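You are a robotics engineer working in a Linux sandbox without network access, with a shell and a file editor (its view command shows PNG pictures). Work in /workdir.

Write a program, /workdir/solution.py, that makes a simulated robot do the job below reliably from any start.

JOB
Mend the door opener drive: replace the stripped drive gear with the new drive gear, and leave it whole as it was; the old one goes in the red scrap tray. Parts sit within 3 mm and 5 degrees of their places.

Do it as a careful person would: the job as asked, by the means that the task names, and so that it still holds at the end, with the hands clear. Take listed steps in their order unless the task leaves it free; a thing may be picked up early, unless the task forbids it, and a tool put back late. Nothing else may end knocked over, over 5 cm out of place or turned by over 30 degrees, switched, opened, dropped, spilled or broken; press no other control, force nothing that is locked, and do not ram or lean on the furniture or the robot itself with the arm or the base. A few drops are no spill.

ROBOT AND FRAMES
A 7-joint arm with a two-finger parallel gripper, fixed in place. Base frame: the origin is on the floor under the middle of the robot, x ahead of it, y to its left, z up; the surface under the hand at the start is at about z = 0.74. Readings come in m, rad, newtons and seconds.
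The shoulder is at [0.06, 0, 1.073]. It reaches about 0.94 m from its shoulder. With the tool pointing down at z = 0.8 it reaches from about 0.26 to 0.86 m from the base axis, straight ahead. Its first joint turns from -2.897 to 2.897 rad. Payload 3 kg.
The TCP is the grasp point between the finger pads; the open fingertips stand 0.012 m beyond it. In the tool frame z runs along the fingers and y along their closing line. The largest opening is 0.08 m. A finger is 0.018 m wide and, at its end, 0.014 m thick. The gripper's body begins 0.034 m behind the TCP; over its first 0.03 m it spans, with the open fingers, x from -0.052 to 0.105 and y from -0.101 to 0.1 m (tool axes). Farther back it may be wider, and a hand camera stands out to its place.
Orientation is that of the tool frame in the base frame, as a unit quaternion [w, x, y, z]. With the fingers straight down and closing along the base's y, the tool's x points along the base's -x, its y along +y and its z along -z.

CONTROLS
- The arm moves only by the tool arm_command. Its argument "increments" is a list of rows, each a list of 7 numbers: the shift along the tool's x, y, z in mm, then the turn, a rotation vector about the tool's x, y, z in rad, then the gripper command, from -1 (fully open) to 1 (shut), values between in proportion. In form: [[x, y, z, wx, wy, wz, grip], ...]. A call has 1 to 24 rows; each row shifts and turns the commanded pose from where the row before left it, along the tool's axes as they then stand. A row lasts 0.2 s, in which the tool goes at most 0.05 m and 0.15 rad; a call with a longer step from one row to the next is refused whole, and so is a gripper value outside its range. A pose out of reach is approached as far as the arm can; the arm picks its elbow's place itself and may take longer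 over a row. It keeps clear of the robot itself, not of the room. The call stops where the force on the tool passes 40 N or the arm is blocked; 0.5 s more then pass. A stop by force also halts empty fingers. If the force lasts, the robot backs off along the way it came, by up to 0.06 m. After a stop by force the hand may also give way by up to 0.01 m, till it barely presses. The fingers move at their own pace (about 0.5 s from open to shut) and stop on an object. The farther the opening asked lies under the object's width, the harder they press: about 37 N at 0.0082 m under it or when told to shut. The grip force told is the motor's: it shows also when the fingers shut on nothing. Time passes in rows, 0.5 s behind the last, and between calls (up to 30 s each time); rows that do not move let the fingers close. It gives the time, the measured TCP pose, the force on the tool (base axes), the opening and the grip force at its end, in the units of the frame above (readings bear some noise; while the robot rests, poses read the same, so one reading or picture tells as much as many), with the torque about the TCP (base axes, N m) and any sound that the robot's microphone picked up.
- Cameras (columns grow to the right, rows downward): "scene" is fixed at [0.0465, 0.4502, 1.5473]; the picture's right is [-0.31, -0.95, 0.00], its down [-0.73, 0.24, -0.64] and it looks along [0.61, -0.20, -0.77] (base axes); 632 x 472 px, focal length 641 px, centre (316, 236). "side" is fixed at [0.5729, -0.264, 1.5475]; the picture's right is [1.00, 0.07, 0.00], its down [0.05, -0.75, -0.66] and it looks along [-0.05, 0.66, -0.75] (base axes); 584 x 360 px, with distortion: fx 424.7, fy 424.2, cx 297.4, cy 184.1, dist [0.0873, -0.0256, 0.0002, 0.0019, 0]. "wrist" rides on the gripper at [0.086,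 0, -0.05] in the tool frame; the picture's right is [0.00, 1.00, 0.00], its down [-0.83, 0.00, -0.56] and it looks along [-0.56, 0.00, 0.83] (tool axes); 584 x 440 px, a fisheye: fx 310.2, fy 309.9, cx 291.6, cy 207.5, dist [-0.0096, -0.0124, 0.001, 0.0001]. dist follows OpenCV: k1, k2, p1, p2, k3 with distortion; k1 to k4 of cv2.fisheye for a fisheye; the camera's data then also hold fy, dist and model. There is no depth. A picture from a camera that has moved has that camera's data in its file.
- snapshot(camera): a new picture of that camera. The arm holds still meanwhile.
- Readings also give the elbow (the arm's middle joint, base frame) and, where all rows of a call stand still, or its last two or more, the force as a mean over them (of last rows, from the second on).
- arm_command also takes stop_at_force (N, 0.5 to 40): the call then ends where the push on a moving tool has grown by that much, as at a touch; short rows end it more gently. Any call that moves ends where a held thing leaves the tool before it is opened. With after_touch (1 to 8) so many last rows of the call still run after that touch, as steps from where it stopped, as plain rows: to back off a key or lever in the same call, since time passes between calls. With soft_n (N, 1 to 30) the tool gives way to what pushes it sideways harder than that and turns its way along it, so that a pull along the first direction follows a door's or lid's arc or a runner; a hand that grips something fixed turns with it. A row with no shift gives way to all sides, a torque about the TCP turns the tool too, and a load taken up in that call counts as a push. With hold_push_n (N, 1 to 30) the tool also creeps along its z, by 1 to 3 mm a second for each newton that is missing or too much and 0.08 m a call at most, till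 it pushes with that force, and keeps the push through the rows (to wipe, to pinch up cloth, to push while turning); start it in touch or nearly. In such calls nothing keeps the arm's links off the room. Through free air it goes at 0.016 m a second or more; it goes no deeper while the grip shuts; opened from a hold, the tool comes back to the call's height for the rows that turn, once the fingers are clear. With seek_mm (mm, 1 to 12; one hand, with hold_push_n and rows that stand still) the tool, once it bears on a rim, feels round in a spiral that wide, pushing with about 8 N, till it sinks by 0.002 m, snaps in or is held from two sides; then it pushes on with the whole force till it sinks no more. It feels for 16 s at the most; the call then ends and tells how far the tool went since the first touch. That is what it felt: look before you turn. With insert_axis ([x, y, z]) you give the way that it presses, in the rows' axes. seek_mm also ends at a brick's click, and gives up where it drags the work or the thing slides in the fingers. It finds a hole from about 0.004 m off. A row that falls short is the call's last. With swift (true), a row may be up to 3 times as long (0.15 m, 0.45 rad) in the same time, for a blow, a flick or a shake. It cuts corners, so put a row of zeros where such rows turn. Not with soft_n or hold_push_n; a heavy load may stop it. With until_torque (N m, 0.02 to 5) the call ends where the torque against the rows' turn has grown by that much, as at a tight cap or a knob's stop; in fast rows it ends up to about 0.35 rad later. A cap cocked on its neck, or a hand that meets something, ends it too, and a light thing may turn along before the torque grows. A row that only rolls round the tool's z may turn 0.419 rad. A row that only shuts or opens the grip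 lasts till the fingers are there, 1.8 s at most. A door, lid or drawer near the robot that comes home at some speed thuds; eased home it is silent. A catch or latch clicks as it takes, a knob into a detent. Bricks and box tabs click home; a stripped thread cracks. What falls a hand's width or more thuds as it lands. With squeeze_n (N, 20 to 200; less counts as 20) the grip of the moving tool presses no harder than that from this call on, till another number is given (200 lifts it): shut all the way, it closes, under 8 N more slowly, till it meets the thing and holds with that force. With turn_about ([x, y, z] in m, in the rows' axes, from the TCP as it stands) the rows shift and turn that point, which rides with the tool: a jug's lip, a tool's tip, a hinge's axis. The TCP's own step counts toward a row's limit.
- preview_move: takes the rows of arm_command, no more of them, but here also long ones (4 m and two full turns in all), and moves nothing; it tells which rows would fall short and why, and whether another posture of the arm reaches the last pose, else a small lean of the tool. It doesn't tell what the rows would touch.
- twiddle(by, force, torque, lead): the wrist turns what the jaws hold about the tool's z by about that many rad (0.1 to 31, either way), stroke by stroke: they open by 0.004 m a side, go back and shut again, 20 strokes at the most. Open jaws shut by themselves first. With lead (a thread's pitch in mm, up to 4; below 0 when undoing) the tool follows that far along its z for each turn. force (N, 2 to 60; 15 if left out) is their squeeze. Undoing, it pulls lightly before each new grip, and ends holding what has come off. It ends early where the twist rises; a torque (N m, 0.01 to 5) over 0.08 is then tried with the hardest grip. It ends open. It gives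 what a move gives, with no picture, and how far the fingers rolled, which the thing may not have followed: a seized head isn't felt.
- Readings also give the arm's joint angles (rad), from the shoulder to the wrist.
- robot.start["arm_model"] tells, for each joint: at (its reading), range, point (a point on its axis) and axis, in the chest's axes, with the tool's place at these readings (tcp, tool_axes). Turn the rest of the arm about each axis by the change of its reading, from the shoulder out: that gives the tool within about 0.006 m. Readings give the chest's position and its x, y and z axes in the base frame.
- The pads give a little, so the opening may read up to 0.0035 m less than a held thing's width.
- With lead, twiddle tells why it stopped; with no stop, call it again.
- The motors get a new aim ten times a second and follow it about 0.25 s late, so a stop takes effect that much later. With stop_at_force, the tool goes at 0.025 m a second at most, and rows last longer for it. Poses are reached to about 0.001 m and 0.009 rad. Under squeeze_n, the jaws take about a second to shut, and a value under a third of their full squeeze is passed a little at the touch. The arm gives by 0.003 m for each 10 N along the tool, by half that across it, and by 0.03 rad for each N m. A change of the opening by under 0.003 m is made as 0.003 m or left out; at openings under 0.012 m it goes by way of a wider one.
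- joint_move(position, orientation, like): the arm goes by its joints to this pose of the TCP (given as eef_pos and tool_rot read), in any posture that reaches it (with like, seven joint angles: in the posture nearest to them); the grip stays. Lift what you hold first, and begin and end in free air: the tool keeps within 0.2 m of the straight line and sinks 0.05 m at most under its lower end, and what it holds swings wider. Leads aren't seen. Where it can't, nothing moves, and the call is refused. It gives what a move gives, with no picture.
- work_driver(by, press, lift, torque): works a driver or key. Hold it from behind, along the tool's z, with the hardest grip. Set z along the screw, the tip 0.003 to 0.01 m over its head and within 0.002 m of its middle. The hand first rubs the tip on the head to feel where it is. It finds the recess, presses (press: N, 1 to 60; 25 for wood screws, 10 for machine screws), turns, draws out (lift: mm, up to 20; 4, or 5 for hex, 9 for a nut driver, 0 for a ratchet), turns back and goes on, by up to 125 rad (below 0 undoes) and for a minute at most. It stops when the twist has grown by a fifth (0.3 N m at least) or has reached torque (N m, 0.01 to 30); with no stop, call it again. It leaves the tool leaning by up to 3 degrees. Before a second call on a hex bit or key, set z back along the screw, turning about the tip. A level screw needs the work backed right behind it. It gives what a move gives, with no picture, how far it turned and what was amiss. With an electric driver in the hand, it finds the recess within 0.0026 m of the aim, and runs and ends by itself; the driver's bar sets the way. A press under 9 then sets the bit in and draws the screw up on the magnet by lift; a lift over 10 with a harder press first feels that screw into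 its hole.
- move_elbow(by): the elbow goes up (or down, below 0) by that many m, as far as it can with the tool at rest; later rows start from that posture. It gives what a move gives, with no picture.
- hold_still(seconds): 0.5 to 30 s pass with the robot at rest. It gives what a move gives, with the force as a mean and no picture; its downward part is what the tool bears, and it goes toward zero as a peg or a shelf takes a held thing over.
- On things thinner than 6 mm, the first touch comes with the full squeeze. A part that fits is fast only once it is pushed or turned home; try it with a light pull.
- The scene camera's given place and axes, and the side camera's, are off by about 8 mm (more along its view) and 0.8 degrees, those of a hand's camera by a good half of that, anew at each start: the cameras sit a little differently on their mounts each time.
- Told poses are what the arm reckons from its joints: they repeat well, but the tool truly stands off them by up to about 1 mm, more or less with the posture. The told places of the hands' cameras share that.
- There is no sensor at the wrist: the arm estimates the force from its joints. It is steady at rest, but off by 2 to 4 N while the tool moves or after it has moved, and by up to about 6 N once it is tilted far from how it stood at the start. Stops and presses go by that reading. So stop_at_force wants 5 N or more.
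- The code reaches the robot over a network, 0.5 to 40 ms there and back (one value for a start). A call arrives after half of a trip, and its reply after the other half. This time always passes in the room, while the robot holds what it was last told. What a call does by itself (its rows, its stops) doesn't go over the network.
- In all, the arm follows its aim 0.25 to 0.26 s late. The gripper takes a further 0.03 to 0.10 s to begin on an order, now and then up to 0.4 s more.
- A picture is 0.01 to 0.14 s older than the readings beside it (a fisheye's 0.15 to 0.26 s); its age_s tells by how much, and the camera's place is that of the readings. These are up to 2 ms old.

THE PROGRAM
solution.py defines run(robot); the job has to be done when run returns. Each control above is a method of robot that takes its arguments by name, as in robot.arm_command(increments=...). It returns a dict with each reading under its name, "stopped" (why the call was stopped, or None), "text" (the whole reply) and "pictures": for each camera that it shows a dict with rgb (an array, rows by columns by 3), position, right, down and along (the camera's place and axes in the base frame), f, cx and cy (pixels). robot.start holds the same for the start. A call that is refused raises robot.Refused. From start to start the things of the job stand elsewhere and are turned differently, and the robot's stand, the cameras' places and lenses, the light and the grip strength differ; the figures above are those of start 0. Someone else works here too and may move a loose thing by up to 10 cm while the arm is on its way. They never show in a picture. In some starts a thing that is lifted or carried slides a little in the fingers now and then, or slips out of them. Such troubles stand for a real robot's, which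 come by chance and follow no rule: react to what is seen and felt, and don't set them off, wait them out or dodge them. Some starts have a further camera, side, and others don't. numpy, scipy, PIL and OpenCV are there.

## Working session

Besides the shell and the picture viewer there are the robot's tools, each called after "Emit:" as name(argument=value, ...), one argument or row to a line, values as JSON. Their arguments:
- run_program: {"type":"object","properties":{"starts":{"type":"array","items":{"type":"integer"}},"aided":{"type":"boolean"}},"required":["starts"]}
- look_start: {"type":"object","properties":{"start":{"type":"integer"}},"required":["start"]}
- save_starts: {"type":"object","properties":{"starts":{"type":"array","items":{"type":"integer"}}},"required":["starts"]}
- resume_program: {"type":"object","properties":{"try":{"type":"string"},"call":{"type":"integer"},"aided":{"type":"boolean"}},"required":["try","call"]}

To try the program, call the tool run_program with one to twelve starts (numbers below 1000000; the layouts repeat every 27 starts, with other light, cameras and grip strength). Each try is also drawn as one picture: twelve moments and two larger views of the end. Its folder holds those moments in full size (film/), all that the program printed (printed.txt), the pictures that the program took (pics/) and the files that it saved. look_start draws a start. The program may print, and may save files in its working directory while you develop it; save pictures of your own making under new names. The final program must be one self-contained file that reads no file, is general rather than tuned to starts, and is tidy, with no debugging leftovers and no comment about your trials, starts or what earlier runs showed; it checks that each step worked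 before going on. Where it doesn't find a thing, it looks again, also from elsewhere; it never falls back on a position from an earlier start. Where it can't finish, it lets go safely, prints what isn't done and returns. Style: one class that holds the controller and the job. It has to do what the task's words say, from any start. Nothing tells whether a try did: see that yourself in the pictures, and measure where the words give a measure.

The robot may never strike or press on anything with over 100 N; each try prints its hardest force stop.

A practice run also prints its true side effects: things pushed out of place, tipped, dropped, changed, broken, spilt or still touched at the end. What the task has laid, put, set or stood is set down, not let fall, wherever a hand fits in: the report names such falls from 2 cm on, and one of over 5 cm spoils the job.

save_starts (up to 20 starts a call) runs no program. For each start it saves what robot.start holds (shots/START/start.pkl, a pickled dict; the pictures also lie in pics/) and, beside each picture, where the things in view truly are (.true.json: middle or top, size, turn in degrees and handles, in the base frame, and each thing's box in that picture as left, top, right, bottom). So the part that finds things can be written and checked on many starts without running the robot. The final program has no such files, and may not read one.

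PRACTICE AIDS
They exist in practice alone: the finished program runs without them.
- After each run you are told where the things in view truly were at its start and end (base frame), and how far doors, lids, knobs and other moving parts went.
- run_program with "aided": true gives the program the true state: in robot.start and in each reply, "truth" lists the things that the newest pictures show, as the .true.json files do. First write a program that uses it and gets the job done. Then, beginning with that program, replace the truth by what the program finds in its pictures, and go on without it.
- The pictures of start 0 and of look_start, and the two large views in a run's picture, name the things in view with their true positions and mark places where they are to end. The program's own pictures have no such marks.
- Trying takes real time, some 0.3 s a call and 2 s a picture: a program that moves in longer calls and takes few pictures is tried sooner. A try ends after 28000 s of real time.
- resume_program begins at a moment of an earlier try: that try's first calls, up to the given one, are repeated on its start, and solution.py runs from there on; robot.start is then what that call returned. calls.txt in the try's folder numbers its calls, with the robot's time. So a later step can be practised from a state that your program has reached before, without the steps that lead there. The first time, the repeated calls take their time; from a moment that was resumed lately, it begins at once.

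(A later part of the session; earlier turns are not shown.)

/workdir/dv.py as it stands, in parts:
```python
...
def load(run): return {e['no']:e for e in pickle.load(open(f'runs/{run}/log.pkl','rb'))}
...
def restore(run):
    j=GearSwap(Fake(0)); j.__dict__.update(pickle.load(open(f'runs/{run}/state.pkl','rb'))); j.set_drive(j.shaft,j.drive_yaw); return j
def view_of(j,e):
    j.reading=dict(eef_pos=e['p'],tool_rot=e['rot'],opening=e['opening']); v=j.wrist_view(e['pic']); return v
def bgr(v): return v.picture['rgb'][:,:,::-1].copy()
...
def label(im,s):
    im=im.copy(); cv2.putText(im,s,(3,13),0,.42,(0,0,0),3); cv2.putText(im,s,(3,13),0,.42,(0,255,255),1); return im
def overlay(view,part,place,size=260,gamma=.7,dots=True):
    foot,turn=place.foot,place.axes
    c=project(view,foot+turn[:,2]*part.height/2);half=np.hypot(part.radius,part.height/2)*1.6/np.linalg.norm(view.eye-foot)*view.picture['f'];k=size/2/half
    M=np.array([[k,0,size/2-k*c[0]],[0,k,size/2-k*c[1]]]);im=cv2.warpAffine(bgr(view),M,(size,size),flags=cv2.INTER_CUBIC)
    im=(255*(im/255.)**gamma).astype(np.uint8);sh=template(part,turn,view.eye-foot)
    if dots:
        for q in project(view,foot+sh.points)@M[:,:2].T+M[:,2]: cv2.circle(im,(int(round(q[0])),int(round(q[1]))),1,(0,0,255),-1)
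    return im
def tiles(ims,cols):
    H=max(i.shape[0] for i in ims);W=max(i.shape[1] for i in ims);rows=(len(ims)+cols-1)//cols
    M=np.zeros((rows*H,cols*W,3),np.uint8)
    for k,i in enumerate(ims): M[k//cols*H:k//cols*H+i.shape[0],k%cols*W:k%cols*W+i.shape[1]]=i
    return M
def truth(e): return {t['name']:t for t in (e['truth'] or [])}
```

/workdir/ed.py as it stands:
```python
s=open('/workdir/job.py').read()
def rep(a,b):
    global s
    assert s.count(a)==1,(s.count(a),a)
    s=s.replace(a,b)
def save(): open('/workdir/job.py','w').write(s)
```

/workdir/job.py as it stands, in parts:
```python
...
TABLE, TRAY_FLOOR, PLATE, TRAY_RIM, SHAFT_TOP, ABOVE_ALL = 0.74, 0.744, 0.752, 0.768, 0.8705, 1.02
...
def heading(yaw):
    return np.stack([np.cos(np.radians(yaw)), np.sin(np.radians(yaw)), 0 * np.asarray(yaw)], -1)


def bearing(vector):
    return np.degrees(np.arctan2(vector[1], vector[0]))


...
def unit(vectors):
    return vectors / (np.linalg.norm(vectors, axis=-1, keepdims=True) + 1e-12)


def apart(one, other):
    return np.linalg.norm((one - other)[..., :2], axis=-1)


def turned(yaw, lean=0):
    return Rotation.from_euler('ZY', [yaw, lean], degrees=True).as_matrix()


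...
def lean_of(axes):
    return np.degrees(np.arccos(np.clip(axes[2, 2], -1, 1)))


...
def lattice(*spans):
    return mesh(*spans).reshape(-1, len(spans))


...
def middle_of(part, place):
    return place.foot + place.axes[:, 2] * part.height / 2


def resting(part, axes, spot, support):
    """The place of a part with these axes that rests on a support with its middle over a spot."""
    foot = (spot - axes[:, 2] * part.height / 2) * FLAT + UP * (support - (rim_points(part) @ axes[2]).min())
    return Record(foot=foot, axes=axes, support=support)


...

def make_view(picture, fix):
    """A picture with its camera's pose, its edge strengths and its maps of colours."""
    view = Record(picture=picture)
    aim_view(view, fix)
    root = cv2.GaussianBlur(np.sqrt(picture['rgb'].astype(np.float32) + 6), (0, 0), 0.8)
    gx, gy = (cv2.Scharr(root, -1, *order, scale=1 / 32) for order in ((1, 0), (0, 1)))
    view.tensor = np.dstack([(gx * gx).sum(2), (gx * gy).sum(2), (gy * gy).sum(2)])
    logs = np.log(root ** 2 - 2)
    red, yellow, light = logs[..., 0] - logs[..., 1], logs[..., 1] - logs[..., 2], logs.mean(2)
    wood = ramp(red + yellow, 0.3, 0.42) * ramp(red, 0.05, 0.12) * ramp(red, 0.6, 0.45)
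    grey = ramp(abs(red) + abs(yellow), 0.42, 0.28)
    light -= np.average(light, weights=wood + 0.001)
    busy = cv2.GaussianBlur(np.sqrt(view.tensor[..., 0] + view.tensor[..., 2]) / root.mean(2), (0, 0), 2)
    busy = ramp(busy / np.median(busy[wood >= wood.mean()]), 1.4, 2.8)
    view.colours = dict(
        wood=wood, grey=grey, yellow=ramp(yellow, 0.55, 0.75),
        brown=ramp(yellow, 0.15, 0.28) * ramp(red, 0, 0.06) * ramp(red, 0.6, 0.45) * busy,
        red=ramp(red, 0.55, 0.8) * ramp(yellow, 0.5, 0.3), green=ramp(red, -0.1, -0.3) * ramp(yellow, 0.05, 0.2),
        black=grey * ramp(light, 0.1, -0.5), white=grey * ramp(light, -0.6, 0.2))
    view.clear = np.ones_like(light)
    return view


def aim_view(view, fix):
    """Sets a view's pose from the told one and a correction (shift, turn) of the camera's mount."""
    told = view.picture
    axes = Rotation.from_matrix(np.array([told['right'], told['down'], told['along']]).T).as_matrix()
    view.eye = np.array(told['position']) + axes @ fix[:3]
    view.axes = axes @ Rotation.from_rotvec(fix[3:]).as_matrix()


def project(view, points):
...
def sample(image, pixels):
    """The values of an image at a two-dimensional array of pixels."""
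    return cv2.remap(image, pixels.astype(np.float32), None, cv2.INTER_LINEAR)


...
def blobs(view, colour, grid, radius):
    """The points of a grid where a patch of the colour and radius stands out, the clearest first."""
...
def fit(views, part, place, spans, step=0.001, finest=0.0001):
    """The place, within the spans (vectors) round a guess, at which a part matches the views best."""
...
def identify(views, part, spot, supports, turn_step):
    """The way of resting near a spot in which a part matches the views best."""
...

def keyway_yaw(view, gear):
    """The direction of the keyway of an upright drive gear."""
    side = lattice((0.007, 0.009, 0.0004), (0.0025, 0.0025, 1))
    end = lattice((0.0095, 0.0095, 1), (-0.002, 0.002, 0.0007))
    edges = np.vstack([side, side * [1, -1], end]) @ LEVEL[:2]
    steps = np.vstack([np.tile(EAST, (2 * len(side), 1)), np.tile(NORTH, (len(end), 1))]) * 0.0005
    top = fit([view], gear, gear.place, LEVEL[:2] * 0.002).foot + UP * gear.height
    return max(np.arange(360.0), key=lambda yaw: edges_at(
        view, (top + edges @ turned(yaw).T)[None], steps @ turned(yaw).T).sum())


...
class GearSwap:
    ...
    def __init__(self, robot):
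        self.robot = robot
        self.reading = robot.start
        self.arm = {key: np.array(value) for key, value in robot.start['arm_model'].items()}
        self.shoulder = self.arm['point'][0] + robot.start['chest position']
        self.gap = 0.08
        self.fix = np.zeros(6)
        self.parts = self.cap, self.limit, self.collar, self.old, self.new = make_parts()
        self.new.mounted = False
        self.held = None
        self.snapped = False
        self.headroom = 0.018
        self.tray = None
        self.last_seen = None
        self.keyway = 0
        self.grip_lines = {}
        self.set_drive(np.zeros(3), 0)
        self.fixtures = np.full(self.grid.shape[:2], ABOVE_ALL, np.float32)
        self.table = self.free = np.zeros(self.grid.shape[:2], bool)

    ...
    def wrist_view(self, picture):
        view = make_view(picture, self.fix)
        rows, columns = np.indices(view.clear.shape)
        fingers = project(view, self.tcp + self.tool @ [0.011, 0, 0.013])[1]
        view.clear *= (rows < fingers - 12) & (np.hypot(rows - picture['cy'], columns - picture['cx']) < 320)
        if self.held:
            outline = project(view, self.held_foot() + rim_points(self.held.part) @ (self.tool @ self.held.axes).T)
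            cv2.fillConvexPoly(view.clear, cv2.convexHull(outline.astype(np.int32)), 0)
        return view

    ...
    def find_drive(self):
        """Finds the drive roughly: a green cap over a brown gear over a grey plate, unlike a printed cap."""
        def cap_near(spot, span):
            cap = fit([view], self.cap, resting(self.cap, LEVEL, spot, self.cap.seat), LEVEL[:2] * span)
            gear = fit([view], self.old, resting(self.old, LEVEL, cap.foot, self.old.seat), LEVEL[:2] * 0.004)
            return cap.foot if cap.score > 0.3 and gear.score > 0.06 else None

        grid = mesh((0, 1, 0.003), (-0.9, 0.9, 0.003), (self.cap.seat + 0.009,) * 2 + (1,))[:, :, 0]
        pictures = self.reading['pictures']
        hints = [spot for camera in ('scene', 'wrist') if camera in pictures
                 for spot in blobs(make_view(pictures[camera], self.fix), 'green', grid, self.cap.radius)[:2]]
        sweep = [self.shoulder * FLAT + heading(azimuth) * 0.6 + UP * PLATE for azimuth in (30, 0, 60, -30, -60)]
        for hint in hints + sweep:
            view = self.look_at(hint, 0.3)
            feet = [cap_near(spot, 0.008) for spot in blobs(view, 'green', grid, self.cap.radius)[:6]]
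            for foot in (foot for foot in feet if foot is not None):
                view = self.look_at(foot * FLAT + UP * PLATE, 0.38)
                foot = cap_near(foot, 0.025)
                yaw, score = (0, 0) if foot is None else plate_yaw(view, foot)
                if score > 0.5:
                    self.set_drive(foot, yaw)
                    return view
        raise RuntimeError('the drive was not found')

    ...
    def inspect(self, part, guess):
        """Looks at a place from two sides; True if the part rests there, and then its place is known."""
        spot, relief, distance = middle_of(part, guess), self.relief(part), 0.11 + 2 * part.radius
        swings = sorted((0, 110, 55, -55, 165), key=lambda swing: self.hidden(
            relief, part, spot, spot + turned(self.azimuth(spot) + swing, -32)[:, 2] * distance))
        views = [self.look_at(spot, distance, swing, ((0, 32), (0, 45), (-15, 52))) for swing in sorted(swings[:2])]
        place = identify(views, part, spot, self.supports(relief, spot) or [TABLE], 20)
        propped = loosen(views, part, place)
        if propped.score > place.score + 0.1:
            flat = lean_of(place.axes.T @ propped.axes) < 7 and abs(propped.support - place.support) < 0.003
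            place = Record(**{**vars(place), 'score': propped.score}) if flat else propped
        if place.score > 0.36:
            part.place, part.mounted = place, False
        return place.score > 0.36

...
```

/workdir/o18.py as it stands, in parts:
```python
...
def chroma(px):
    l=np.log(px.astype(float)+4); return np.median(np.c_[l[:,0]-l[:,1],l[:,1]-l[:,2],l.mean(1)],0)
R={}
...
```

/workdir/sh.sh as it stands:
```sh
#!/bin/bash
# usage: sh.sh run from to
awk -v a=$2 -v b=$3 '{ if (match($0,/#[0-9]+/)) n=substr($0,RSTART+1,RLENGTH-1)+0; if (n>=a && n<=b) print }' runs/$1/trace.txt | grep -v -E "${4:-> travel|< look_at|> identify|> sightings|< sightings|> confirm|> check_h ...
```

```bash
cd /workdir && cat >> o18.py <<'E'
print('----')
for cam in R:
  A=R[cam]; ids=np.where(A[:,2]>3.6)[0]; A=A[ids]
  for name,i in (('none',None),('band',3),('all',6),('cool',9)):
    d=A[:,:2]-(A[:,i:i+2] if i else 0); print(cam,len(A),name,d.mean(0),d.std(0),np.percentile(d,[0,3,97,100],axis=0).T.round(2).tolist(),ids[d.sum(1).argsort()[[0,1,2,-2,-1]]])
print('in runs: wood, plate, paper  minus cool of start picture')
for d in sorted(glob.glob('runs/01[2-9]_*')):
    run=d[5:]
    if not glob.glob(d+'/log.pkl'): continue
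    L=load(run); j=restore(run); k=int(run.split('start')[1]); e=L[sorted(L)[1]]; j.held=None
    t=truth(e).get('retainer cap')
    if not t: continue
    S=np.array(t['centre'])*FLAT; D=turned(t['yaw']); v=Record(picture=e['pic']); aim_view(v,np.zeros(6)); rgb=e['pic']['rgb']
    g=lambda pts: chroma(sample(rgb,project(v,S+pts@D.T)[None])[0])
    w=g(lattice((-.3,.15,.01),(-.15,-.08,.01),(TABLE,TABLE,1))); p=g(lattice((-.065,.06,.005),(-.055,-.04,.005),(PLATE,PLATE,1)))
    c=R['wrist'][k,9:11]; print(run,(w[:2]-c).round(2),(p[:2]-c).round(2),w[2].round(1),p[2].round(1),end=' | ' if k%2 else '\n')
E
python o18.py | sed -n '/----/,$p'
```

```text
----
wrist 92 none [0.2194 0.3167] [0.054  0.0634] [[0.01, 0.12, 0.29, 0.4], [0.15, 0.17, 0.41, 0.46]] [84 32 77 39 60]
wrist 92 band [0.1859 0.2582] [0.0365 0.0607] [[0.05, 0.12, 0.24, 0.25], [0.07, 0.13, 0.35, 0.41]] [81 77 87 56 13]
wrist 92 all [0.1639 0.2247] [0.0291 0.0504] [[0.08, 0.11, 0.2, 0.2], [0.08, 0.13, 0.29, 0.3]] [77 81 74 86  4]
wrist 92 cool [0.1837 0.2479] [0.0319 0.052 ] [[0.1, 0.13, 0.23, 0.23], [0.11, 0.15, 0.32, 0.32]] [81 77 74  4  5]
scene 99 none [0.2351 0.3483] [0.0457 0.0647] [[0.05, 0.16, 0.31, 0.35], [0.09, 0.23, 0.46, 0.5]] [ 4 85 27 51 71]
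scene 99 band [0.0966 0.1479] [0.0798 0.1106] [[-0.03, -0.01, 0.2, 0.21], [-0.03, -0.01, 0.3, 0.32]] [ 4 79 80 94 73]
scene 99 all [0.1774 0.2533] [0.0341 0.0525] [[-0.02, 0.12, 0.21, 0.22], [-0.0, 0.15, 0.32, 0.32]] [ 4 85 76 95 92]
scene 99 cool [0.1998 0.2793] [0.0337 0.0527] [[0.02, 0.14, 0.24, 0.24], [0.02, 0.17, 0.34, 0.35]] [ 4 85 76 58 54]
in runs: wood, plate, paper  minus cool of start picture
012_start0 [0.2 0.3] [-0.04 -0.04] 4.7 4.6
013_start1 [0.19 0.3 ] [-0.05 -0.05] 4.8 4.9 | 013_start18 [0.22 0.3 ] [-0.03 -0.02] 4.6 4.7
013_start2 [0.21 0.29] [-0.04 -0.03] 4.7 4.7
013_start21 [0.22 0.31] [-0.03 -0.02] 4.6 4.6 | 013_start3 [0.21 0.29] [-0.04 -0.04] 4.8 4.8 | 013_start4 [0.23 0.31] [-0.02 -0.02] 4.7 4.8
014_start10 [0.19 0.28] [-0.05 -0.04] 4.9 5.0
014_start5 [0.23 0.31] [-0.02 -0.02] 4.7 4.6 | 014_start6 [0.19 0.31] [-0.04 -0.04] 4.9 5.0
014_start7 [0.19 0.29] [-0.05 -0.05] 4.9 5.0 | 014_start8 [0.22 0.32] [-0.04 -0.01] 4.4 4.4
014_start9 [0.21 0.28] [-0.04 -0.05] 4.5 4.7 | 015_start11 [0.21 0.29] [-0.04 -0.04] 4.4 4.5 | 015_start12 [0.23 0.3 ] [-0.03 -0.02] 4.5 4.7
015_start13 [0.2  0.29] [-0.05 -0.03] 4.5 4.7 | 015_start14 [0.21 0.3 ] [-0.03 -0.03] 4.6 4.6
015_start15 [0.21 0.27] [-0.04 -0.05] 4.6 4.8 | 015_start16 [0.19 0.3 ] [-0.05 -0.05] 4.7 4.7
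015_start17 [-0.07 -0.12] [-0.07 -0.12] 1.4 1.4 | 015_start19 [0.22 0.3 ] [-0.04 -0.03] 4.5 4.6 | 017_start11 [0.21 0.29] [-0.04 -0.04] 4.4 4.5 | 017_start17 [0.21 0.3 ] [-0.04 -0.03] 4.4 4.4 | 017_start20 [0.21 0.3 ] [-0.05 -0.04] 4.6 4.6
017_start22 [0.22 0.3 ] [-0.03 -0.03] 4.6 4.8
017_start24 [0.22 0.33] [-0.02 -0.01] 4.5 4.4
017_start25 [0.21 0.3 ] [-0.04 -0.03] 4.5 4.6 | 017_start29 [0.22 0.32] [-0.03 -0.02] 4.7 4.7 | 017_start35 [0.21 0.3 ] [-0.04 -0.03] 4.6 4.8 | 019_start27 [0.19 0.28] [-0.06 -0.06] 4.8 4.9 | 019_start28 [0.19 0.29] [-0.04 -0.05] 4.9 5.0
019_start30 [0.21 0.29] [-0.04 -0.04] 4.6 4.7
019_start31 [0.19 0.28] [-0.05 -0.06] 4.9 5.1 | 019_start32 [0.2  0.28] [-0.05 -0.05] 4.7 4.8
019_start33 [0.23 0.32] [-0.02 -0.01] 4.5 4.5 | 019_start34 [0.21 0.31] [-0.04 -0.05] 4.7 4.8
019_start36 [0.18 0.28] [-0.06 -0.06] 4.9 5.1
```

```bash
cd /workdir && cat > e1.py <<'E'
from ed import *
rep('''def make_view(picture, fix):
    """A picture with its camera's pose, its edge strengths and its maps of colours."""
    view = Record(picture=picture)
    aim_view(view, fix)
    root = cv2.GaussianBlur(np.sqrt(picture['rgb'].astype(np.float32) + 6), (0, 0), 0.8)
''','''def white_balance(picture):
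    """The gains that undo a camera's colour cast, from a wide view: its cooler parts are the room's warm greys."""
    pixels = picture['rgb'].reshape(-1, 3)
    logs = np.log(pixels[(pixels.min(1) > 40) & (pixels.max(1) < 250)] + 4.0)
    cool = np.argsort(logs[:, 0] - logs[:, 2])[len(logs) // 10:len(logs) * 4 // 10]
    return np.exp([0.04, 0, -0.07] - np.median(logs[cool] - logs[cool, 1:2], 0)).astype(np.float32)


def make_view(picture, gains, fix):
    """A picture with its camera's pose, its edge strengths and its maps of colours."""
    view = Record(picture=picture)
    aim_view(view, fix)
    root = cv2.GaussianBlur(np.sqrt((picture['rgb'] + np.float32(4)) * gains + 2), (0, 0), 0.8)
''')
rep('''        self.fix = np.zeros(6)
''','''        self.gains = {camera: white_balance(picture) for camera, picture in robot.start['pictures'].items()}
        self.fix = np.zeros(6)
''')
rep('''        view = make_view(picture, self.fix)
''','''        view = make_view(picture, self.gains['wrist'], self.fix)
''')
rep('''        pictures = self.reading['pictures']
        hints = [spot for camera in ('scene', 'wrist') if camera in pictures
                 for spot in blobs(make_view(pictures[camera], self.fix), 'green', grid, self.cap.radius)[:2]]
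''','''        views = [make_view(self.robot.start['pictures'][camera], self.gains[camera], self.fix)
                 for camera in ('scene', 'wrist')]
        hints = [spot for view in views for spot in blobs(view, 'green', grid, self.cap.radius)[:2]]
''')
save()
E
python e1.py; sed -i 's/def __init__(s,k): s.start=pickle.load(open(f.shots\/{k%27}\/start.pkl.,.rb.))/def __init__(s,k): s.start=pickle.load(open(f"shots\/{k if k<200 else k%27}\/start.pkl","rb"))/; s/j=GearSwap(Fake(0));/j=GearSwap(Fake(int(run.split("start")[1])));/' dv.py; grep -n "Fake" dv.py; W=170 ./sh.sh 019_start36 289 320 'travel|< look_at|> confirm'; python - <<'E'
from dv import *
L=load('019_start36')
for n in sorted(L):
    t=truth(L[n]).get('retainer cap')
    if t and (n<90 or 285<n<330): print(n,L[n]['tag'][-30:],t['centre'],t['tilt'],L[n]['p'],L[n]['opening'])
E
```

```text
8:class Fake:
12:    j=GearSwap(Fake(int(run.split("start")[1]))); j.__dict__.update(pickle.load(open(f'runs/{run}/state.pkl','rb'))); j.set_drive(j.shaft,j.drive_yaw); return j
#289 snap
best P([0.4939 0.3255 0.8408] lean 0 brg 0 sup 0.839 sc 0.47)
< on_shaft = True
< mount = False
> mount(limit gear)
< mount = True
> persist(mount, retainer cap)
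> mount(retainer cap)
> set_aside(retainer cap)
< set_aside = True
> choose_grip(retainer cap, ((2.75, 240, 0), (2.5, 255, 0), (2.25, 270, 0), (2, 285, 0), (1.75, 300, 0), (1.5, 315, 0)))
< choose_grip = (405, 0, 0.039)
> approach(retainer cap, 405, 0, 0.039)
#290 t=561 17r  -> [0.3324, 0.6249, 0.8056] F[-0.9, -1.6, -0.6] o0.0391  
#291 snap
fit P([0.3362 0.6253 0.74  ] lean 0 brg -0 sup 0.740 sc 0.95)
> grasp(retainer cap, 405, 0)
#292 t=563 4r {10} -> [0.3364, 0.6249, 0.7788] F[0.5, 0.1, -1.0] o0.0391  
#293 t=565 6r {8} -> [0.3355, 0.6257, 0.7537] F[-0.2, -1.5, -1.2] o0.0391  
#294 t=566 1r  -> [0.3355, 0.6257, 0.7537] F[-0.2, -1.5, -1.1] o0.022  
#295 t=568 5r  -> [0.3362, 0.6255, 0.7659] F[0.4, -1.6, -0.2] o0.022  
> insert(405, 0)
#296 t=573 24r  -> [0.4817, 0.3508, 0.9] F[-0.8, -1.5, -1.2] o0.022  
#297 t=575 5r  -> [0.4954, 0.3251, 0.9016] F[1.0, -0.2, -1.0] o0.022  
#298 snap
> check_hold(view298)
fit P([0.4954 0.3253 0.8875] lean 1 brg -57 sup 0.000 sc 0.81)
< check_hold = True
#299 t=576 4r {7} -> [0.4954, 0.3255, 0.8884] F[0.4, -2.1, 0.1] o0.022  
#300 t=577 2r  -> [0.4944, 0.3263, 0.8886] F[1.3, -0.8, -1.2] o0.022  
#301 t=578 2r  -> [0.4944, 0.3263, 0.8886] F[1.3, -0.9, -1.3] o0.022  
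#302 t=579 2r  -> [0.4953, 0.3258, 0.8876] F[0.4, -0.9, -2.0] o0.022  
#303 t=580 7r {7} -> [0.4955, 0.326, 0.8847] F[0.4, -0.5, -0.8] o0.022 STOP 3
#304 t=581 6r {7} -> [0.4955, 0.3261, 0.8847] F[1.1, -0.7, 0.5] o0.022 STOP 3
#305 t=582 6r {7} -> [0.4955, 0.326, 0.8847] F[0.9, -1.8, -0.1] o0.022 STOP 3
#306 t=599 3r {'hold_push_n': 8, 'seek_mm': 4, 'insert_axis': [0.0026127798318185407, -0.0010814949418621505, 0.9999960018671281]} -> [0.4943, 0.3255, 0.885] F[0.8, -2.9,
#307 t=600 6r {7} -> [0.4933, 0.3263, 0.8848] F[0.0, -1.0, -1.3] o0.022 STOP 2
#308 t=617 3r {'hold_push_n': 8, 'seek_mm': 4, 'insert_axis': [0.006312570300897848, 0.0004243071984116496, 0.9999799855095087]} -> [0.4933, 0.3276, 0.8845] F[-1.8, -1.6,
#309 t=618 6r {7} -> [0.4934, 0.3277, 0.8845] F[0.1, -1.0, -0.6] o0.022 STOP 3
#310 t=635 3r {'hold_push_n': 8, 'seek_mm': 4, 'insert_axis': [0.005541358062986169, 0.002305397070624798, 0.9999819890853857]} -> [0.4929, 0.3286, 0.8848] F[-2.0, -4.3, 
#311 t=636 6r {7} -> [0.493, 0.329, 0.8846] F[-0.3, -1.6, 0.6] o0.022 STOP 3
#312 t=653 3r {'hold_push_n': 8, 'seek_mm': 4, 'insert_axis': [0.00445990384519276, -0.0003158515497716076, 0.9999900046977924]} -> [0.4933, 0.3301, 0.8845] F[-1.7, -1.2,
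#313 t=654 6r {7} -> [0.4936, 0.3303, 0.8844] F[1.1, -2.4, 0.4] o0.022 STOP 3
#314 t=672 3r {'hold_push_n': 8, 'seek_mm': 4, 'insert_axis': [0.0070740302466807976, -0.0014044030636792765, 0.999973992535858]} -> [0.4927, 0.3313, 0.8843] F[-0.5, -3.9
#315 t=673 6r {7} -> [0.4931, 0.3317, 0.8843] F[0.2, -1.1, 1.2] o0.0219 STOP 3
> draw_off()
#316 t=676 12r  -> [0.4923, 0.3313, 0.9018] F[0.6, -0.3, -1.2] o0.0219  
! insert: RuntimeError('the retainer cap does not go down the shaft')
! mount: RuntimeError('the retainer cap does not go down the shaft')
PRINT Trying again: the retainer cap does not go down the shaft.
> park()
> put_down(<lambda>)
#317 t=680 20r  -> [0.4283, 0.4861, 0.7941] F[0.4, -2.0, -0.7] o0.0219  
> set_down(([0.4285 0.4859 0.7538], 147.9, -0.2556), 0.74)
#318 t=682 4r {6} -> [0.4287, 0.4861, 0.7716] F[1.0, -1.1, 0.3] o0.0219  
#319 t=684 9r {6} -> [0.4287, 0.4861, 0.7531] F[0.0, -1.4, 0.8] o0.0219 STOP 9
> let_go(0.0399)
#320 t=685 1r  -> [0.4287, 0.486, 0.753] F[0.2, -1.3, -0.1] o0.0399  
2 survey/find_drive/look_at [0.495, 0.325, 0.869] 0 [0.4938, 0.3279, 1.0886] 0.08
4 survey/find_drive/look_at [0.495, 0.325, 0.869] 0 [0.4977, 0.3244, 1.053] 0.08
6 survey/look_at [0.495, 0.325, 0.869] 0 [0.7079, 0.082, 1.0532] 0.08
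9 survey/look_at [0.495, 0.325, 0.869] 0 [0.2729, 0.4935, 1.0505] 0.08
11 survey/look_at [0.495, 0.325, 0.869] 0 [0.4207, 0.5871, 1.0498] 0.08
13 survey/calibrate [0.495, 0.325, 0.869] 0 [0.4995, 0.3254, 0.9202] 0.08
16 survey/calibrate [0.495, 0.325, 0.869] 0 [0.4997, 0.3253, 0.9199] 0.08
18 survey/calibrate [0.495, 0.325, 0.869] 0 [0.4993, 0.3253, 0.9602] 0.08
20 survey/calibrate [0.495, 0.325, 0.869] 0 [0.5002, 0.3246, 0.9145] 0.08
22 survey/calibrate [0.495, 0.325, 0.869] 0 [0.5003, 0.3252, 0.9701] 0.08
24 survey/calibrate [0.495, 0.325, 0.869] 0 [0.4995, 0.325, 0.9151] 0.08
27 survey/find/inspect/look_at [0.495, 0.325, 0.869] 0 [0.3953, 0.5215, 0.8529] 0.0441
29 survey/find/inspect/look_at [0.495, 0.325, 0.869] 0 [0.4044, 0.525, 0.8532] 0.0441
31 st/set_aside/take_off/approach [0.495, 0.325, 0.869] 0 [0.4948, 0.3266, 0.9255] 0.041
42 persist/find/look_at [0.384, 0.393, 0.748] 180 [0.3746, 0.4322, 0.9983] 0.0439
44 persist/find/inspect/look_at [0.384, 0.393, 0.748] 180 [0.3927, 0.4072, 0.8446] 0.0439
46 persist/find/inspect/look_at [0.384, 0.393, 0.748] 180 [0.3688, 0.4, 0.8116] 0.0439
48 side/stand_up/pick_up/approach [0.384, 0.393, 0.748] 180 [0.3834, 0.3938, 0.8065] 0.039
59 _down/set_down/inspect/look_at [0.32, 0.614, 0.752] 90 [0.3203, 0.6365, 0.8157] 0.0401
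61 _down/set_down/inspect/look_at [0.32, 0.614, 0.752] 90 [0.2992, 0.6225, 0.8156] 0.0401
63 side/stand_up/pick_up/approach [0.32, 0.614, 0.752] 90 [0.3201, 0.6142, 0.8069] 0.0401
71 persist/find/look_at [0.333, 0.613, 0.752] 90 [0.3151, 0.6256, 0.9982] 0.0445
73 persist/find/inspect/look_at [0.333, 0.613, 0.752] 90 [0.34, 0.6293, 0.8118] 0.0445
75 persist/find/inspect/look_at [0.333, 0.613, 0.752] 90 [0.3177, 0.6155, 0.8114] 0.0445
77 side/stand_up/pick_up/approach [0.333, 0.613, 0.752] 90 [0.3315, 0.6131, 0.8073] 0.0393
87 ide/stand_up/put_down/set_down [0.335, 0.623, 0.748] 180 [0.333, 0.624, 0.8053] 0.0401
89 st/set_aside/take_off/approach [0.335, 0.623, 0.748] 180 [0.4946, 0.3277, 0.9118] 0.037
289 persist/mount/insert/on_shaft [0.335, 0.623, 0.748] 180 [0.495, 0.3262, 0.9116] 0.0321
291 persist/mount/approach [0.335, 0.623, 0.748] 180 [0.3324, 0.6249, 0.8056] 0.0391
298 persist/mount/insert [0.494, 0.323, 0.896] 179 [0.4954, 0.3251, 0.9016] 0.022
322 persist/park/put_down/set_down [0.431, 0.484, 0.748] 180 [0.429, 0.4858, 0.8029] 0.0399
324 persist/mount/approach [0.431, 0.484, 0.748] 180 [0.4297, 0.4858, 0.8042] 0.0399
```

```bash
cd /workdir && cat > o19.py <<'E'
from dv import *
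ims=[]; rows=[]
for d in sorted(glob.glob('runs/01[4-9]_*')):
    run=d[5:]
    if not glob.glob(d+'/log.pkl'): continue
    L=load(run); j=restore(run); j.held=None; ns=[n for n in sorted(L) if L[n]['tag'].endswith('inspect/look_at')]
    for a,b in zip(ns[::2],ns[1::2]):
        t=truth(L[b]).get('retainer cap')
        if not t: continue
        c=np.array(t['centre'])
        if c[2]>.77 or np.linalg.norm(L[b]['pic']['position']-c)>.16 or apart(np.array(L[b]['p']),c)>.04: continue
        vs=[view_of(j,L[a]),view_of(j,L[b])]; sup=TABLE if c[2]<.755 else PLATE
        p=identify(vs,j.cap,c,[sup],20)
        q=fit(vs,j.cap,resting(j.cap,p.axes@turned(0,180),middle_of(j.cap,p),sup),LEVEL[:2]*.003,.0005,.0005)
        print(run,b,'true',t['tilt'],'got %.0f %.2f flipped %.2f'%(lean_of(p.axes),p.score,q.score))
        if t['tilt']==90 and len(ims)<12: ims+=[label(overlay(v,j.cap,p,220),f'{run} {b}') for v in vs]
cv2.imwrite('v/a.png',tiles(ims,6))
E
python o19.py
```

```text
014_start10 42 true 0 got 0 0.96 flipped 0.77
014_start5 161 true 0 got 0 0.78 flipped 0.69
014_start5 178 true 0 got 90 0.29 flipped 0.25
014_start5 184 true 0 got 0 0.29 flipped 0.27
014_start5 190 true 0 got 0 0.32 flipped 0.28
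014_start5 210 true 0 got 0 0.37 flipped 0.32
014_start7 142 true 0 got 0 1.01 flipped 0.80
017_start22 162 true 0 got 0 0.90 flipped 0.77
019_start27 44 true 90 got 90 0.86 flipped 0.83
019_start27 64 true 0 got 0 1.05 flipped 0.80
019_start28 150 true 0 got 0 0.87 flipped 0.66
019_start28 224 true 0 got 0 0.96 flipped 0.81
019_start30 43 true 180 got 180 0.94 flipped 0.79
019_start30 53 true 180 got 180 0.96 flipped 0.77
019_start30 68 true 90 got 90 0.77 flipped 0.78
019_start30 271 true 180 got 180 0.98 flipped 0.78
019_start30 288 true 90 got 90 0.77 flipped 0.71
019_start30 307 true 0 got 0 0.94 flipped 0.79
019_start34 43 true 180 got 180 0.96 flipped 0.85
019_start34 58 true 180 got 180 0.99 flipped 0.81
019_start34 78 true 90 got 90 0.75 flipped 0.69
019_start34 96 true 0 got 0 0.96 flipped 0.77
019_start36 46 true 180 got 180 0.99 flipped 0.84
019_start36 61 true 90 got 90 0.77 flipped 0.73
019_start36 75 true 90 got 90 0.78 flipped 0.72
019_start36 624 true 180 got 180 1.00 flipped 0.83
019_start36 640 true 90 got 90 0.76 flipped 0.68
```

View /workdir/v/a.png

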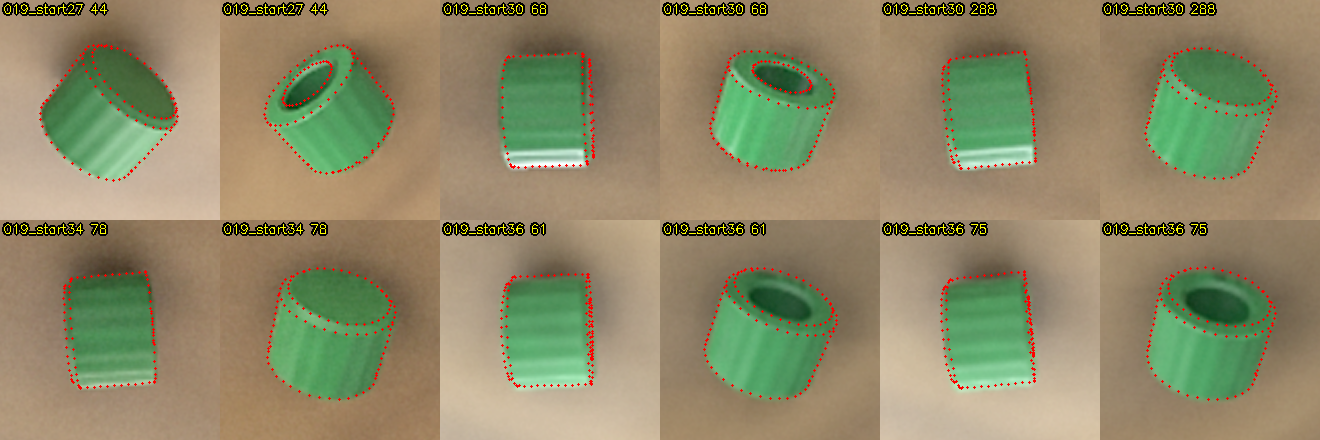

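```bash
cd /workdir && cat > e1.py <<'E'
from ed import *
rep('''    view.clear = np.ones_like(light)
''','''    view.light, view.clear = light, np.ones_like(light)
''')
rep('''def keyway_yaw(view, gear):
''','''def bore_first(views, cap, place):
    """The cap's place, turned end for end unless its foot is the end that shows a dark bore."""
    rings = np.multiply.outer([0.003, 0.009], heading(np.arange(0, 360, 20))) @ place.axes.T
    axis, doubt = place.axes[:, 2], 0
    for view in views:
        for side, end in ((-1, place.foot), (1, place.foot + axis * cap.height)):
            middle, rim = np.median(sample(view.light, project(view, end + rings)), 1)
            doubt += side * max(side * axis @ unit(view.eye - end) - 0.2, 0) * (rim - middle - 0.2)
    if doubt > 0:
        place.foot, place.axes = place.foot + axis * cap.height, turned(bearing(-axis), 180 - lean_of(place.axes))
    return place


def keyway_yaw(view, gear):
''')
rep('''        if place.score > 0.36:
            part.place, part.mounted = place, False
''','''        if place.score > 0.36:
            part.place, part.mounted = bore_first(views, part, place) if part is self.cap else place, False
''')
save()
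E
python e1.py; cat > o19.py <<'E'
from dv import *
for d in sorted(glob.glob('runs/01[4-9]_*')):
    run=d[5:]
    if not glob.glob(d+'/log.pkl'): continue
    L=load(run); j=restore(run); j.held=None; ns=[n for n in sorted(L) if L[n]['tag'].endswith('inspect/look_at')]
    for a,b in zip(ns[::2],ns[1::2]):
        t=truth(L[b]).get('retainer cap')
        if not t: continue
        c=np.array(t['centre'])
        if c[2]>.77 or np.linalg.norm(L[b]['pic']['position']-c)>.16 or apart(np.array(L[b]['p']),c)>.04: continue
        vs=[view_of(j,L[a]),view_of(j,L[b])]; sup=TABLE if c[2]<.755 else PLATE
        p=identify(vs,j.cap,c,[sup],20); s=''
        rings = np.multiply.outer([0.003, 0.009], heading(np.arange(0, 360, 20))) @ p.axes.T; axis=p.axes[:,2].copy()
        for v in vs:
            for side,end in ((-1,p.foot),(1,p.foot+axis*.017)):
                f=side*axis@unit(v.eye-end); m,r=np.median(sample(v.light,project(v,end+rings)),1)
                if f>.2: s+=f' [{side} f{f:.2f} c{r-m:.2f}]'
        p=bore_first(vs,j.cap,p)
        print(run[4:],b,t['tilt'],s,'FLIP' if p.axes[:,2]@axis<0 else '')
E
python o19.py; cat > o20.py <<'E'
from dv import *
run='017_start20'; L=load(run); j=restore(run); j.held=None; ims=[]
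ns=[n for n in sorted(L) if L[n]['tag'].endswith('calibrate')]
def box(im,v,M,xs,ys,zs,col):
    for a in range(2):
        for b in range(2):
            for P in ([(xs[0],ys[a],zs[b]),(xs[1],ys[a],zs[b])],[(xs[a],ys[0],zs[b]),(xs[a],ys[1],zs[b])],[(xs[a],ys[b],zs[0]),(xs[a],ys[b],zs[1])]):
                q=project(v,j.shaft+np.linspace(P[0],P[1],8)@j.drive.T)@M[:,:2].T+M[:,2]; cv2.polylines(im,[np.int32(q*16)],False,col,1,cv2.LINE_AA,4)
for n in (ns[0],ns[1],ns[2],ns[4]):
    v=view_of(j,L[n]); c=project(v,j.shaft+j.drive@[-.04,.035,.79]); k=3.5; M=np.array([[k,0,300-k*c[0]],[0,k,230-k*c[1]]])
    im=cv2.warpAffine(bgr(v),M,(600,460),flags=cv2.INTER_CUBIC)
    box(im,v,M,*eval(sys.argv[1]),(0,0,255)); ims.append(im)
cv2.imwrite('v/a.png',tiles(ims,2))
E
python o20.py '((-.06,-.056),(.028,.056),(.752,.814))'
```

```text
start10 42 0  [1 f0.84 c0.00] [1 f0.82 c0.00] 
start5 161 0  [1 f0.84 c-0.00] [1 f0.84 c-0.00] 
start5 178 0  [-1 f0.50 c0.02] FLIP
start5 184 0  [1 f0.89 c0.00] [1 f0.83 c0.10] 
start5 190 0  [1 f0.89 c0.01] [1 f0.83 c0.07] 
start5 210 0  [1 f0.88 c0.03] [1 f0.84 c0.09] 
start7 142 0  [1 f0.91 c0.00] [1 f0.88 c0.01] 
start22 162 0  [1 f0.82 c-0.01] [1 f0.81 c0.01] 
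start27 44 90  [1 f0.40 c0.05] [-1 f0.41 c0.65] 
start27 64 0  [1 f0.81 c-0.01] [1 f0.80 c-0.00] 
start28 150 0  [1 f0.77 c-0.00] [1 f0.84 c-0.01] 
start28 224 0  [1 f0.84 c-0.02] [1 f0.85 c0.00] 
start30 43 180  [-1 f0.89 c1.61] [-1 f0.82 c1.27] 
start30 53 180  [-1 f0.82 c1.47] [-1 f0.86 c1.41] 
start30 68 90  [-1 f0.42 c0.71] 
start30 271 180  [-1 f0.67 c1.92] [-1 f0.83 c1.25] 
start30 288 90  [1 f0.47 c0.05] 
start30 307 0  [1 f0.82 c-0.02] [1 f0.82 c0.00] 
start34 43 180  [-1 f0.82 c1.55] [-1 f0.83 c1.20] 
start34 58 180  [-1 f0.82 c1.94] [-1 f0.83 c1.11] 
start34 78 90  [1 f0.49 c0.04] 
start34 96 0  [1 f0.85 c-0.03] [1 f0.81 c-0.01] 
start36 46 180  [-1 f0.88 c1.64] [-1 f0.81 c1.28] 
start36 61 90  [1 f0.44 c0.50] FLIP
start36 75 90  [1 f0.51 c0.47] FLIP
start36 624 180  [-1 f0.81 c1.87] [-1 f0.81 c1.28] 
start36 640 90  [1 f0.52 c0.06] 
```

View /workdir/v/a.png

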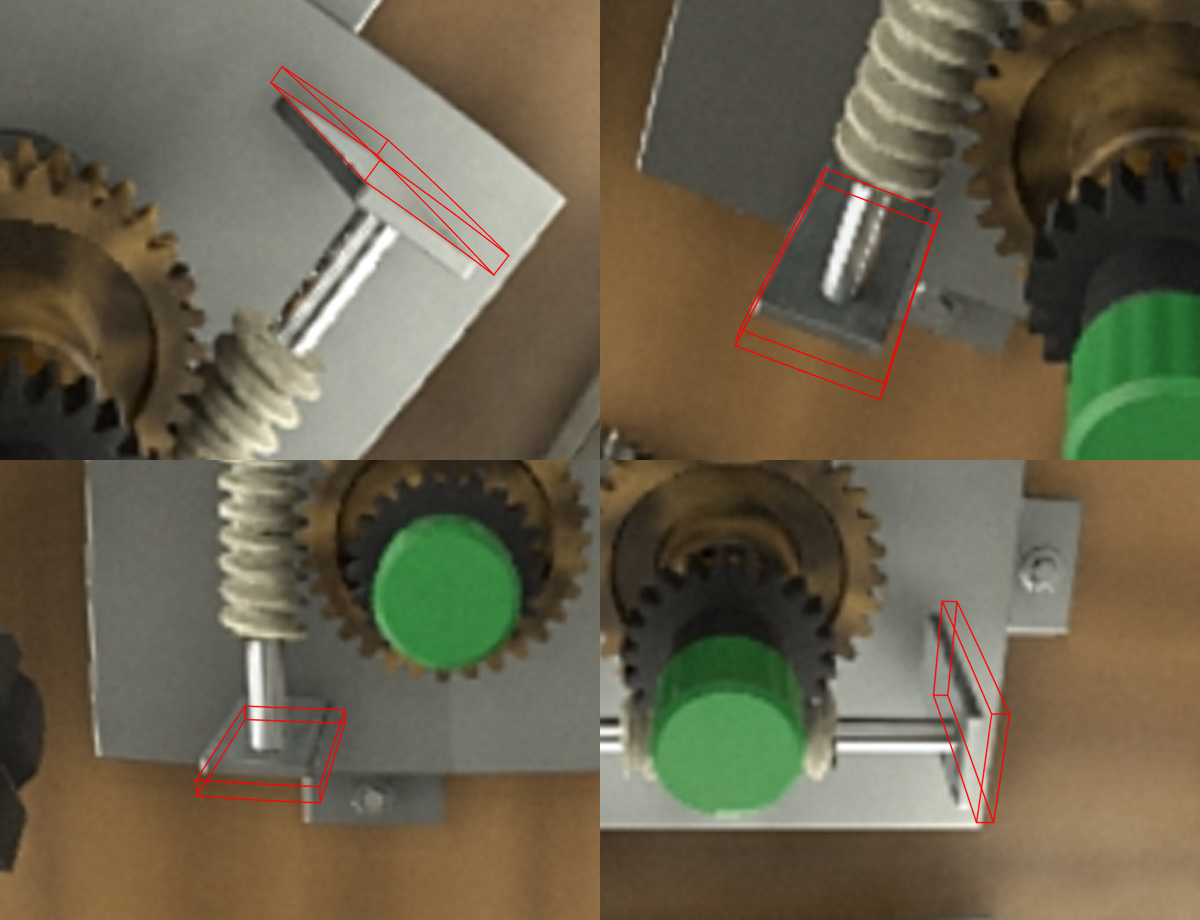

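```bash
cd /workdir && W=150 ./sh.sh 019_start36 140 183 'travel|< look_at|> confirm|identify|sightings|loosen|tray_in|look_at|snap' | head -64; W=150 ./sh.sh 019_start30 180 190 'travel|< look_at|> confirm|identify|sightings|loosen|tray_in'; cat > o21.py <<'E'
from dv import *
ims=[]
for run,ns in (('019_start36',(138,140,145,164)),('019_start30',(182,184))):
    L=load(run); j=restore(run); j.held=None
    for n in ns:
        n=min(L,key=lambda m:abs(m-n)); ims.append(label(bgr(view_of(j,L[n]))[:330,100:500],f'{run} {n}')); print(n,{k[:6]:(t['centre'],t['tilt']) for k,t in truth(L[n]).items() if k[:3] in 'str lim sha' and 'tilt' in t})
cv2.imwrite('v/a.png',tiles(ims,3))
E
python o21.py
```

```text
< inspect = True [2.3s]
< find = True [3.2s]
> scrap(stripped drive gear)
> find_tray()
#141 t=281 24r  -> [0.6733, 0.0586, 0.9976] F[0.9, -0.6, -1.6] o0.0437  
#142 t=282 1r  -> [0.6733, 0.0587, 0.9974] F[0.9, -0.7, -1.7] o0.0437  
> pick_up(stripped drive gear, <lambda>)
> choose_grip(stripped drive gear, ((0, 315, 0), (1, 315, 20), (1, 315, -20), (2, 315, 40), (1.5, 315, -30), (2.5, 315, 50)))
< choose_grip = (390, 0, 0.044)
> approach(stripped drive gear, 390, 0, 0.044)
#144 t=286 16r  -> [0.4697, 0.2334, 0.8253] F[0.1, -1.9, -0.8] o0.0437  
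fit P([0.4723 0.2374 0.7471] lean 11 brg -141 sup 0.741 sc 0.50)
> grasp(stripped drive gear, 390, 0)
#146 t=288 4r {10} -> [0.4676, 0.2342, 0.8014] F[-0.6, -0.4, 0.2] o0.0437  
#147 t=290 7r {8} -> [0.4682, 0.2332, 0.7786] F[0.8, -1.8, -0.2] o0.0437 STOP 7
> let_go(0.04)
#148 t=291 1r  -> [0.468, 0.2336, 0.7789] F[-0.8, -1.7, -1.9] o0.0395  
#149 t=293 7r  -> [0.468, 0.2329, 0.8283] F[-1.2, -0.2, -2.3] o0.0395  
! grasp: RuntimeError('the fingers did not close on the stripped drive gear')
! pick_up: RuntimeError('the fingers did not close on the stripped drive gear')
! scrap: RuntimeError('the fingers did not close on the stripped drive gear')
PRINT Trying again: the fingers did not close on the stripped drive gear.
> find(stripped drive gear)
#150 t=294 1r  -> [0.468, 0.2329, 0.8283] F[-1.2, -0.1, -2.2] o0.0435  
#151 t=297 11r  -> [0.4774, 0.239, 0.9985] F[-0.5, -0.1, -0.6] o0.0435  
> inspect(stripped drive gear, P([0.4703 0.2351 0.74  ] lean 0 brg 0 sup 0.740 sc 0.41))
#153 t=300 10r  -> [0.4646, 0.233, 0.8536] F[-0.2, -0.4, -0.9] o0.0435  
#155 t=305 21r  -> [0.4749, 0.2307, 0.8526] F[0.1, -1.7, -0.1] o0.0435  
< inspect = True [2.3s]
< find = True [3.2s]
> scrap(stripped drive gear)
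> find_tray()
#157 t=312 24r  -> [0.6793, 0.0512, 0.9993] F[-0.2, -1.2, -0.6] o0.0435  
#158 t=313 1r  -> [0.6794, 0.0513, 0.9991] F[-0.3, -1.2, -0.6] o0.0435  
> pick_up(stripped drive gear, <lambda>)
> choose_grip(stripped drive gear, ((0, 315, 0), (1, 315, 20), (1, 315, -20), (2, 315, 40), (1.5, 315, -30), (2.5, 315, 50)))
< choose_grip = (390, 0, 0.044)
> approach(stripped drive gear, 390, 0, 0.044)
#160 t=317 16r  -> [0.4674, 0.2327, 0.8268] F[-0.1, -1.9, -0.8] o0.0435  
fit P([0.4722 0.2368 0.7477] lean 13 brg -138 sup 0.741 sc 0.50)
> grasp(stripped drive gear, 390, 0)
#162 t=319 4r {10} -> [0.4679, 0.2321, 0.8022] F[-1.4, -0.5, -0.1] o0.0435  
#163 t=320 2r  -> [0.4668, 0.2324, 0.8013] F[-1.1, -1.8, -0.6] o0.0435  
#164 t=321 2r  -> [0.4681, 0.2318, 0.8024] F[-2.0, -1.7, -1.0] o0.0435  
#165 t=322 2r  -> [0.4666, 0.233, 0.8011] F[-0.7, -0.1, -2.1] o0.0435  
#166 t=324 6r {8} -> [0.4672, 0.2327, 0.7787] F[-0.5, -1.7, 0.7] o0.0435 STOP 6
> let_go(0.04)
#167 t=325 1r  -> [0.4672, 0.2327, 0.7786] F[-0.3, -1.4, -0.5] o0.0395  
#168 t=327 7r  -> [0.4668, 0.2333, 0.8284] F[-0.3, -1.2, -1.9] o0.0395  
! grasp: RuntimeError('the fingers did not close on the stripped drive gear')
! pick_up: RuntimeError('the fingers did not close on the stripped drive gear')
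! scrap: RuntimeError('the fingers did not close on the stripped drive gear')
PRINT Trying again: the fingers did not close on the stripped drive gear.
> find(stripped drive gear)
#169 t=328 1r  -> [0.4668, 0.2333, 0.8284] F[-0.4, -1.3, -1.8] o0.0435  
#170 t=331 11r  -> [0.4767, 0.2379, 0.9985] F[-1.0, -1.8, -2.7] o0.0435  
> inspect(stripped drive gear, P([0.47   0.2334 0.74  ] lean 0 brg 0 sup 0.740 sc 0.41))
#172 t=334 10r  -> [0.4656, 0.2308, 0.8531] F[-0.4, -0.5, -0.2] o0.0435  
#174 t=339 21r  -> [0.474, 0.2306, 0.853] F[-0.5, -0.2, -0.6] o0.0435  
< inspect = True [2.2s]
< find = True [3.2s]
> scrap(stripped drive gear)
> find_tray()
#176 t=346 24r  -> [0.679, 0.05, 0.999] F[0.9, -1.7, -0.8] o0.0435  
#180 snap
best P([0.6709 0.4301 0.7918] lean 0 brg 0 sup 0.792 sc 0.37)
> keyway_yaw(view180, new drive gear)
< keyway_yaw = 224
< on_shaft = True
< mount = False [1.5s]
> mount(new drive gear)
< mount = True
> persist(mount, shaft collar)
> mount(shaft collar)
> set_aside(shaft collar)
< set_aside = True
> choose_grip(shaft collar, ((2.75, 239.8, 0), (2.5, 254.8, 0), (2.25, 269.8, 0), (2, 284.8, 0), (1.75, 299.8, 0), (1.5, 314.8, 0)))
> restage(shaft collar)
> pick_up(shaft collar, <lambda>)
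> choose_grip(shaft collar, ((0.45, 314.8, 0), (1.45, 314.8, 20), (1.45, 314.8, -20), (2.45, 314.8, 40), (1.95, 314.8, -30), (2.95, 314.8, 50)))
> make_room(shaft collar)
> choose_grip(shaft collar, ((0, 0, 0), (0.5, 0, 20), (0.5, 0, -20), (1, 0, 40), (0.75, 0, -30), (1.25, 0, 50)))
> choose_grip(limit gear, ((0, 0, 0), (0.5, 0, 20), (0.5, 0, -20), (1, 0, 40), (0.75, 0, -30), (1.25, 0, 50)))
< choose_grip = (90, 0, 0.036)
> approach(limit gear, 90, 0, 0.036)
#181 t=380 12r  -> [0.6075, 0.5421, 0.8117] F[-0.5, -1.1, -0.3] o0.0364  
#182 snap
fit P([0.6176 0.5404 0.74  ] lean 0 brg 0 sup 0.740 sc 0.06)
! confirm: RuntimeError('the limit gear is not where it was')
! approach: RuntimeError('the limit gear is not where it was')
! make_room: RuntimeError('the limit gear is not where it was')
! pick_up: RuntimeError('the limit gear is not where it was')
! restage: RuntimeError('the limit gear is not where it was')
! mount: RuntimeError('the limit gear is not where it was')
PRINT Trying again: the limit gear is not where it was.
> mount(shaft collar)
> set_aside(shaft collar)
< set_aside = True
> choose_grip(shaft collar, ((2.75, 239.8, 0), (2.5, 254.8, 0), (2.25, 269.8, 0), (2, 284.8, 0), (1.75, 299.8, 0), (1.5, 314.8, 0)))
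< choose_grip = (329.8, 0, 0.037)
> approach(shaft collar, 329.8, 0, 0.037)
#183 t=386 23r  -> [0.5938, 0.5158, 0.8071] F[-0.1, 0.2, 0.3] o0.0364  
#184 snap
fit P([0.5926 0.5159 0.74  ] lean 0 brg 0 sup 0.740 sc 1.09)
> grasp(shaft collar, 329.8, 0)
#185 t=387 4r {10} -> [0.5925, 0.515, 0.7818] F[-1.0, -0.1, -0.2] o0.0364  
#186 t=388 2r  -> [0.5923, 0.5162, 0.7817] F[-0.1, -0.4, -0.1] o0.0364  
#187 t=390 6r {8} -> [0.5923, 0.5166, 0.7721] F[0.4, 0.4, 0.3] o0.0364 STOP 4
> let_go(0.033)
#188 t=391 1r  -> [0.5924, 0.5166, 0.772] F[0.6, 0.3, 0.3] o0.0334  
#189 t=393 7r  -> [0.5927, 0.5161, 0.8221] F[0.4, -0.1, 0.4] o0.0334  
! grasp: RuntimeError('the fingers did not close on the shaft collar')
! mount: RuntimeError('the fingers did not close on the shaft collar')
PRINT Trying again: the fingers did not close on the shaft collar.
> find(shaft collar)
#190 t=394 1r  -> [0.5928, 0.5161, 0.8221] F[0.3, -0.1, 0.6] o0.0445  
> look_at([0.5926 0.5159 0.74  ], 0.34, 0)
138 {'shaft ': ([0.373, 0.429, 0.748], 0), 'limit ': ([0.474, 0.486, 0.75], 0), 'stripp': ([0.47, 0.235, 0.764], 14)}
140 {'limit ': ([0.474, 0.486, 0.75], 0), 'stripp': ([0.47, 0.235, 0.764], 14)}
145 {'shaft ': ([0.373, 0.429, 0.748], 0), 'limit ': ([0.474, 0.486, 0.75], 0), 'stripp': ([0.47, 0.235, 0.764], 14)}
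161 {'shaft ': ([0.373, 0.429, 0.748], 0), 'limit ': ([0.474, 0.486, 0.75], 0), 'stripp': ([0.47, 0.234, 0.764], 13)}
182 {'shaft ': ([0.593, 0.516, 0.748], 0), 'limit ': ([0.626, 0.544, 0.75], 0), 'stripp': ([0.797, 0.182, 0.76], 0)}
184 {'shaft ': ([0.593, 0.516, 0.748], 0), 'limit ': ([0.626, 0.544, 0.75], 0), 'stripp': ([0.797, 0.182, 0.76], 0)}
```

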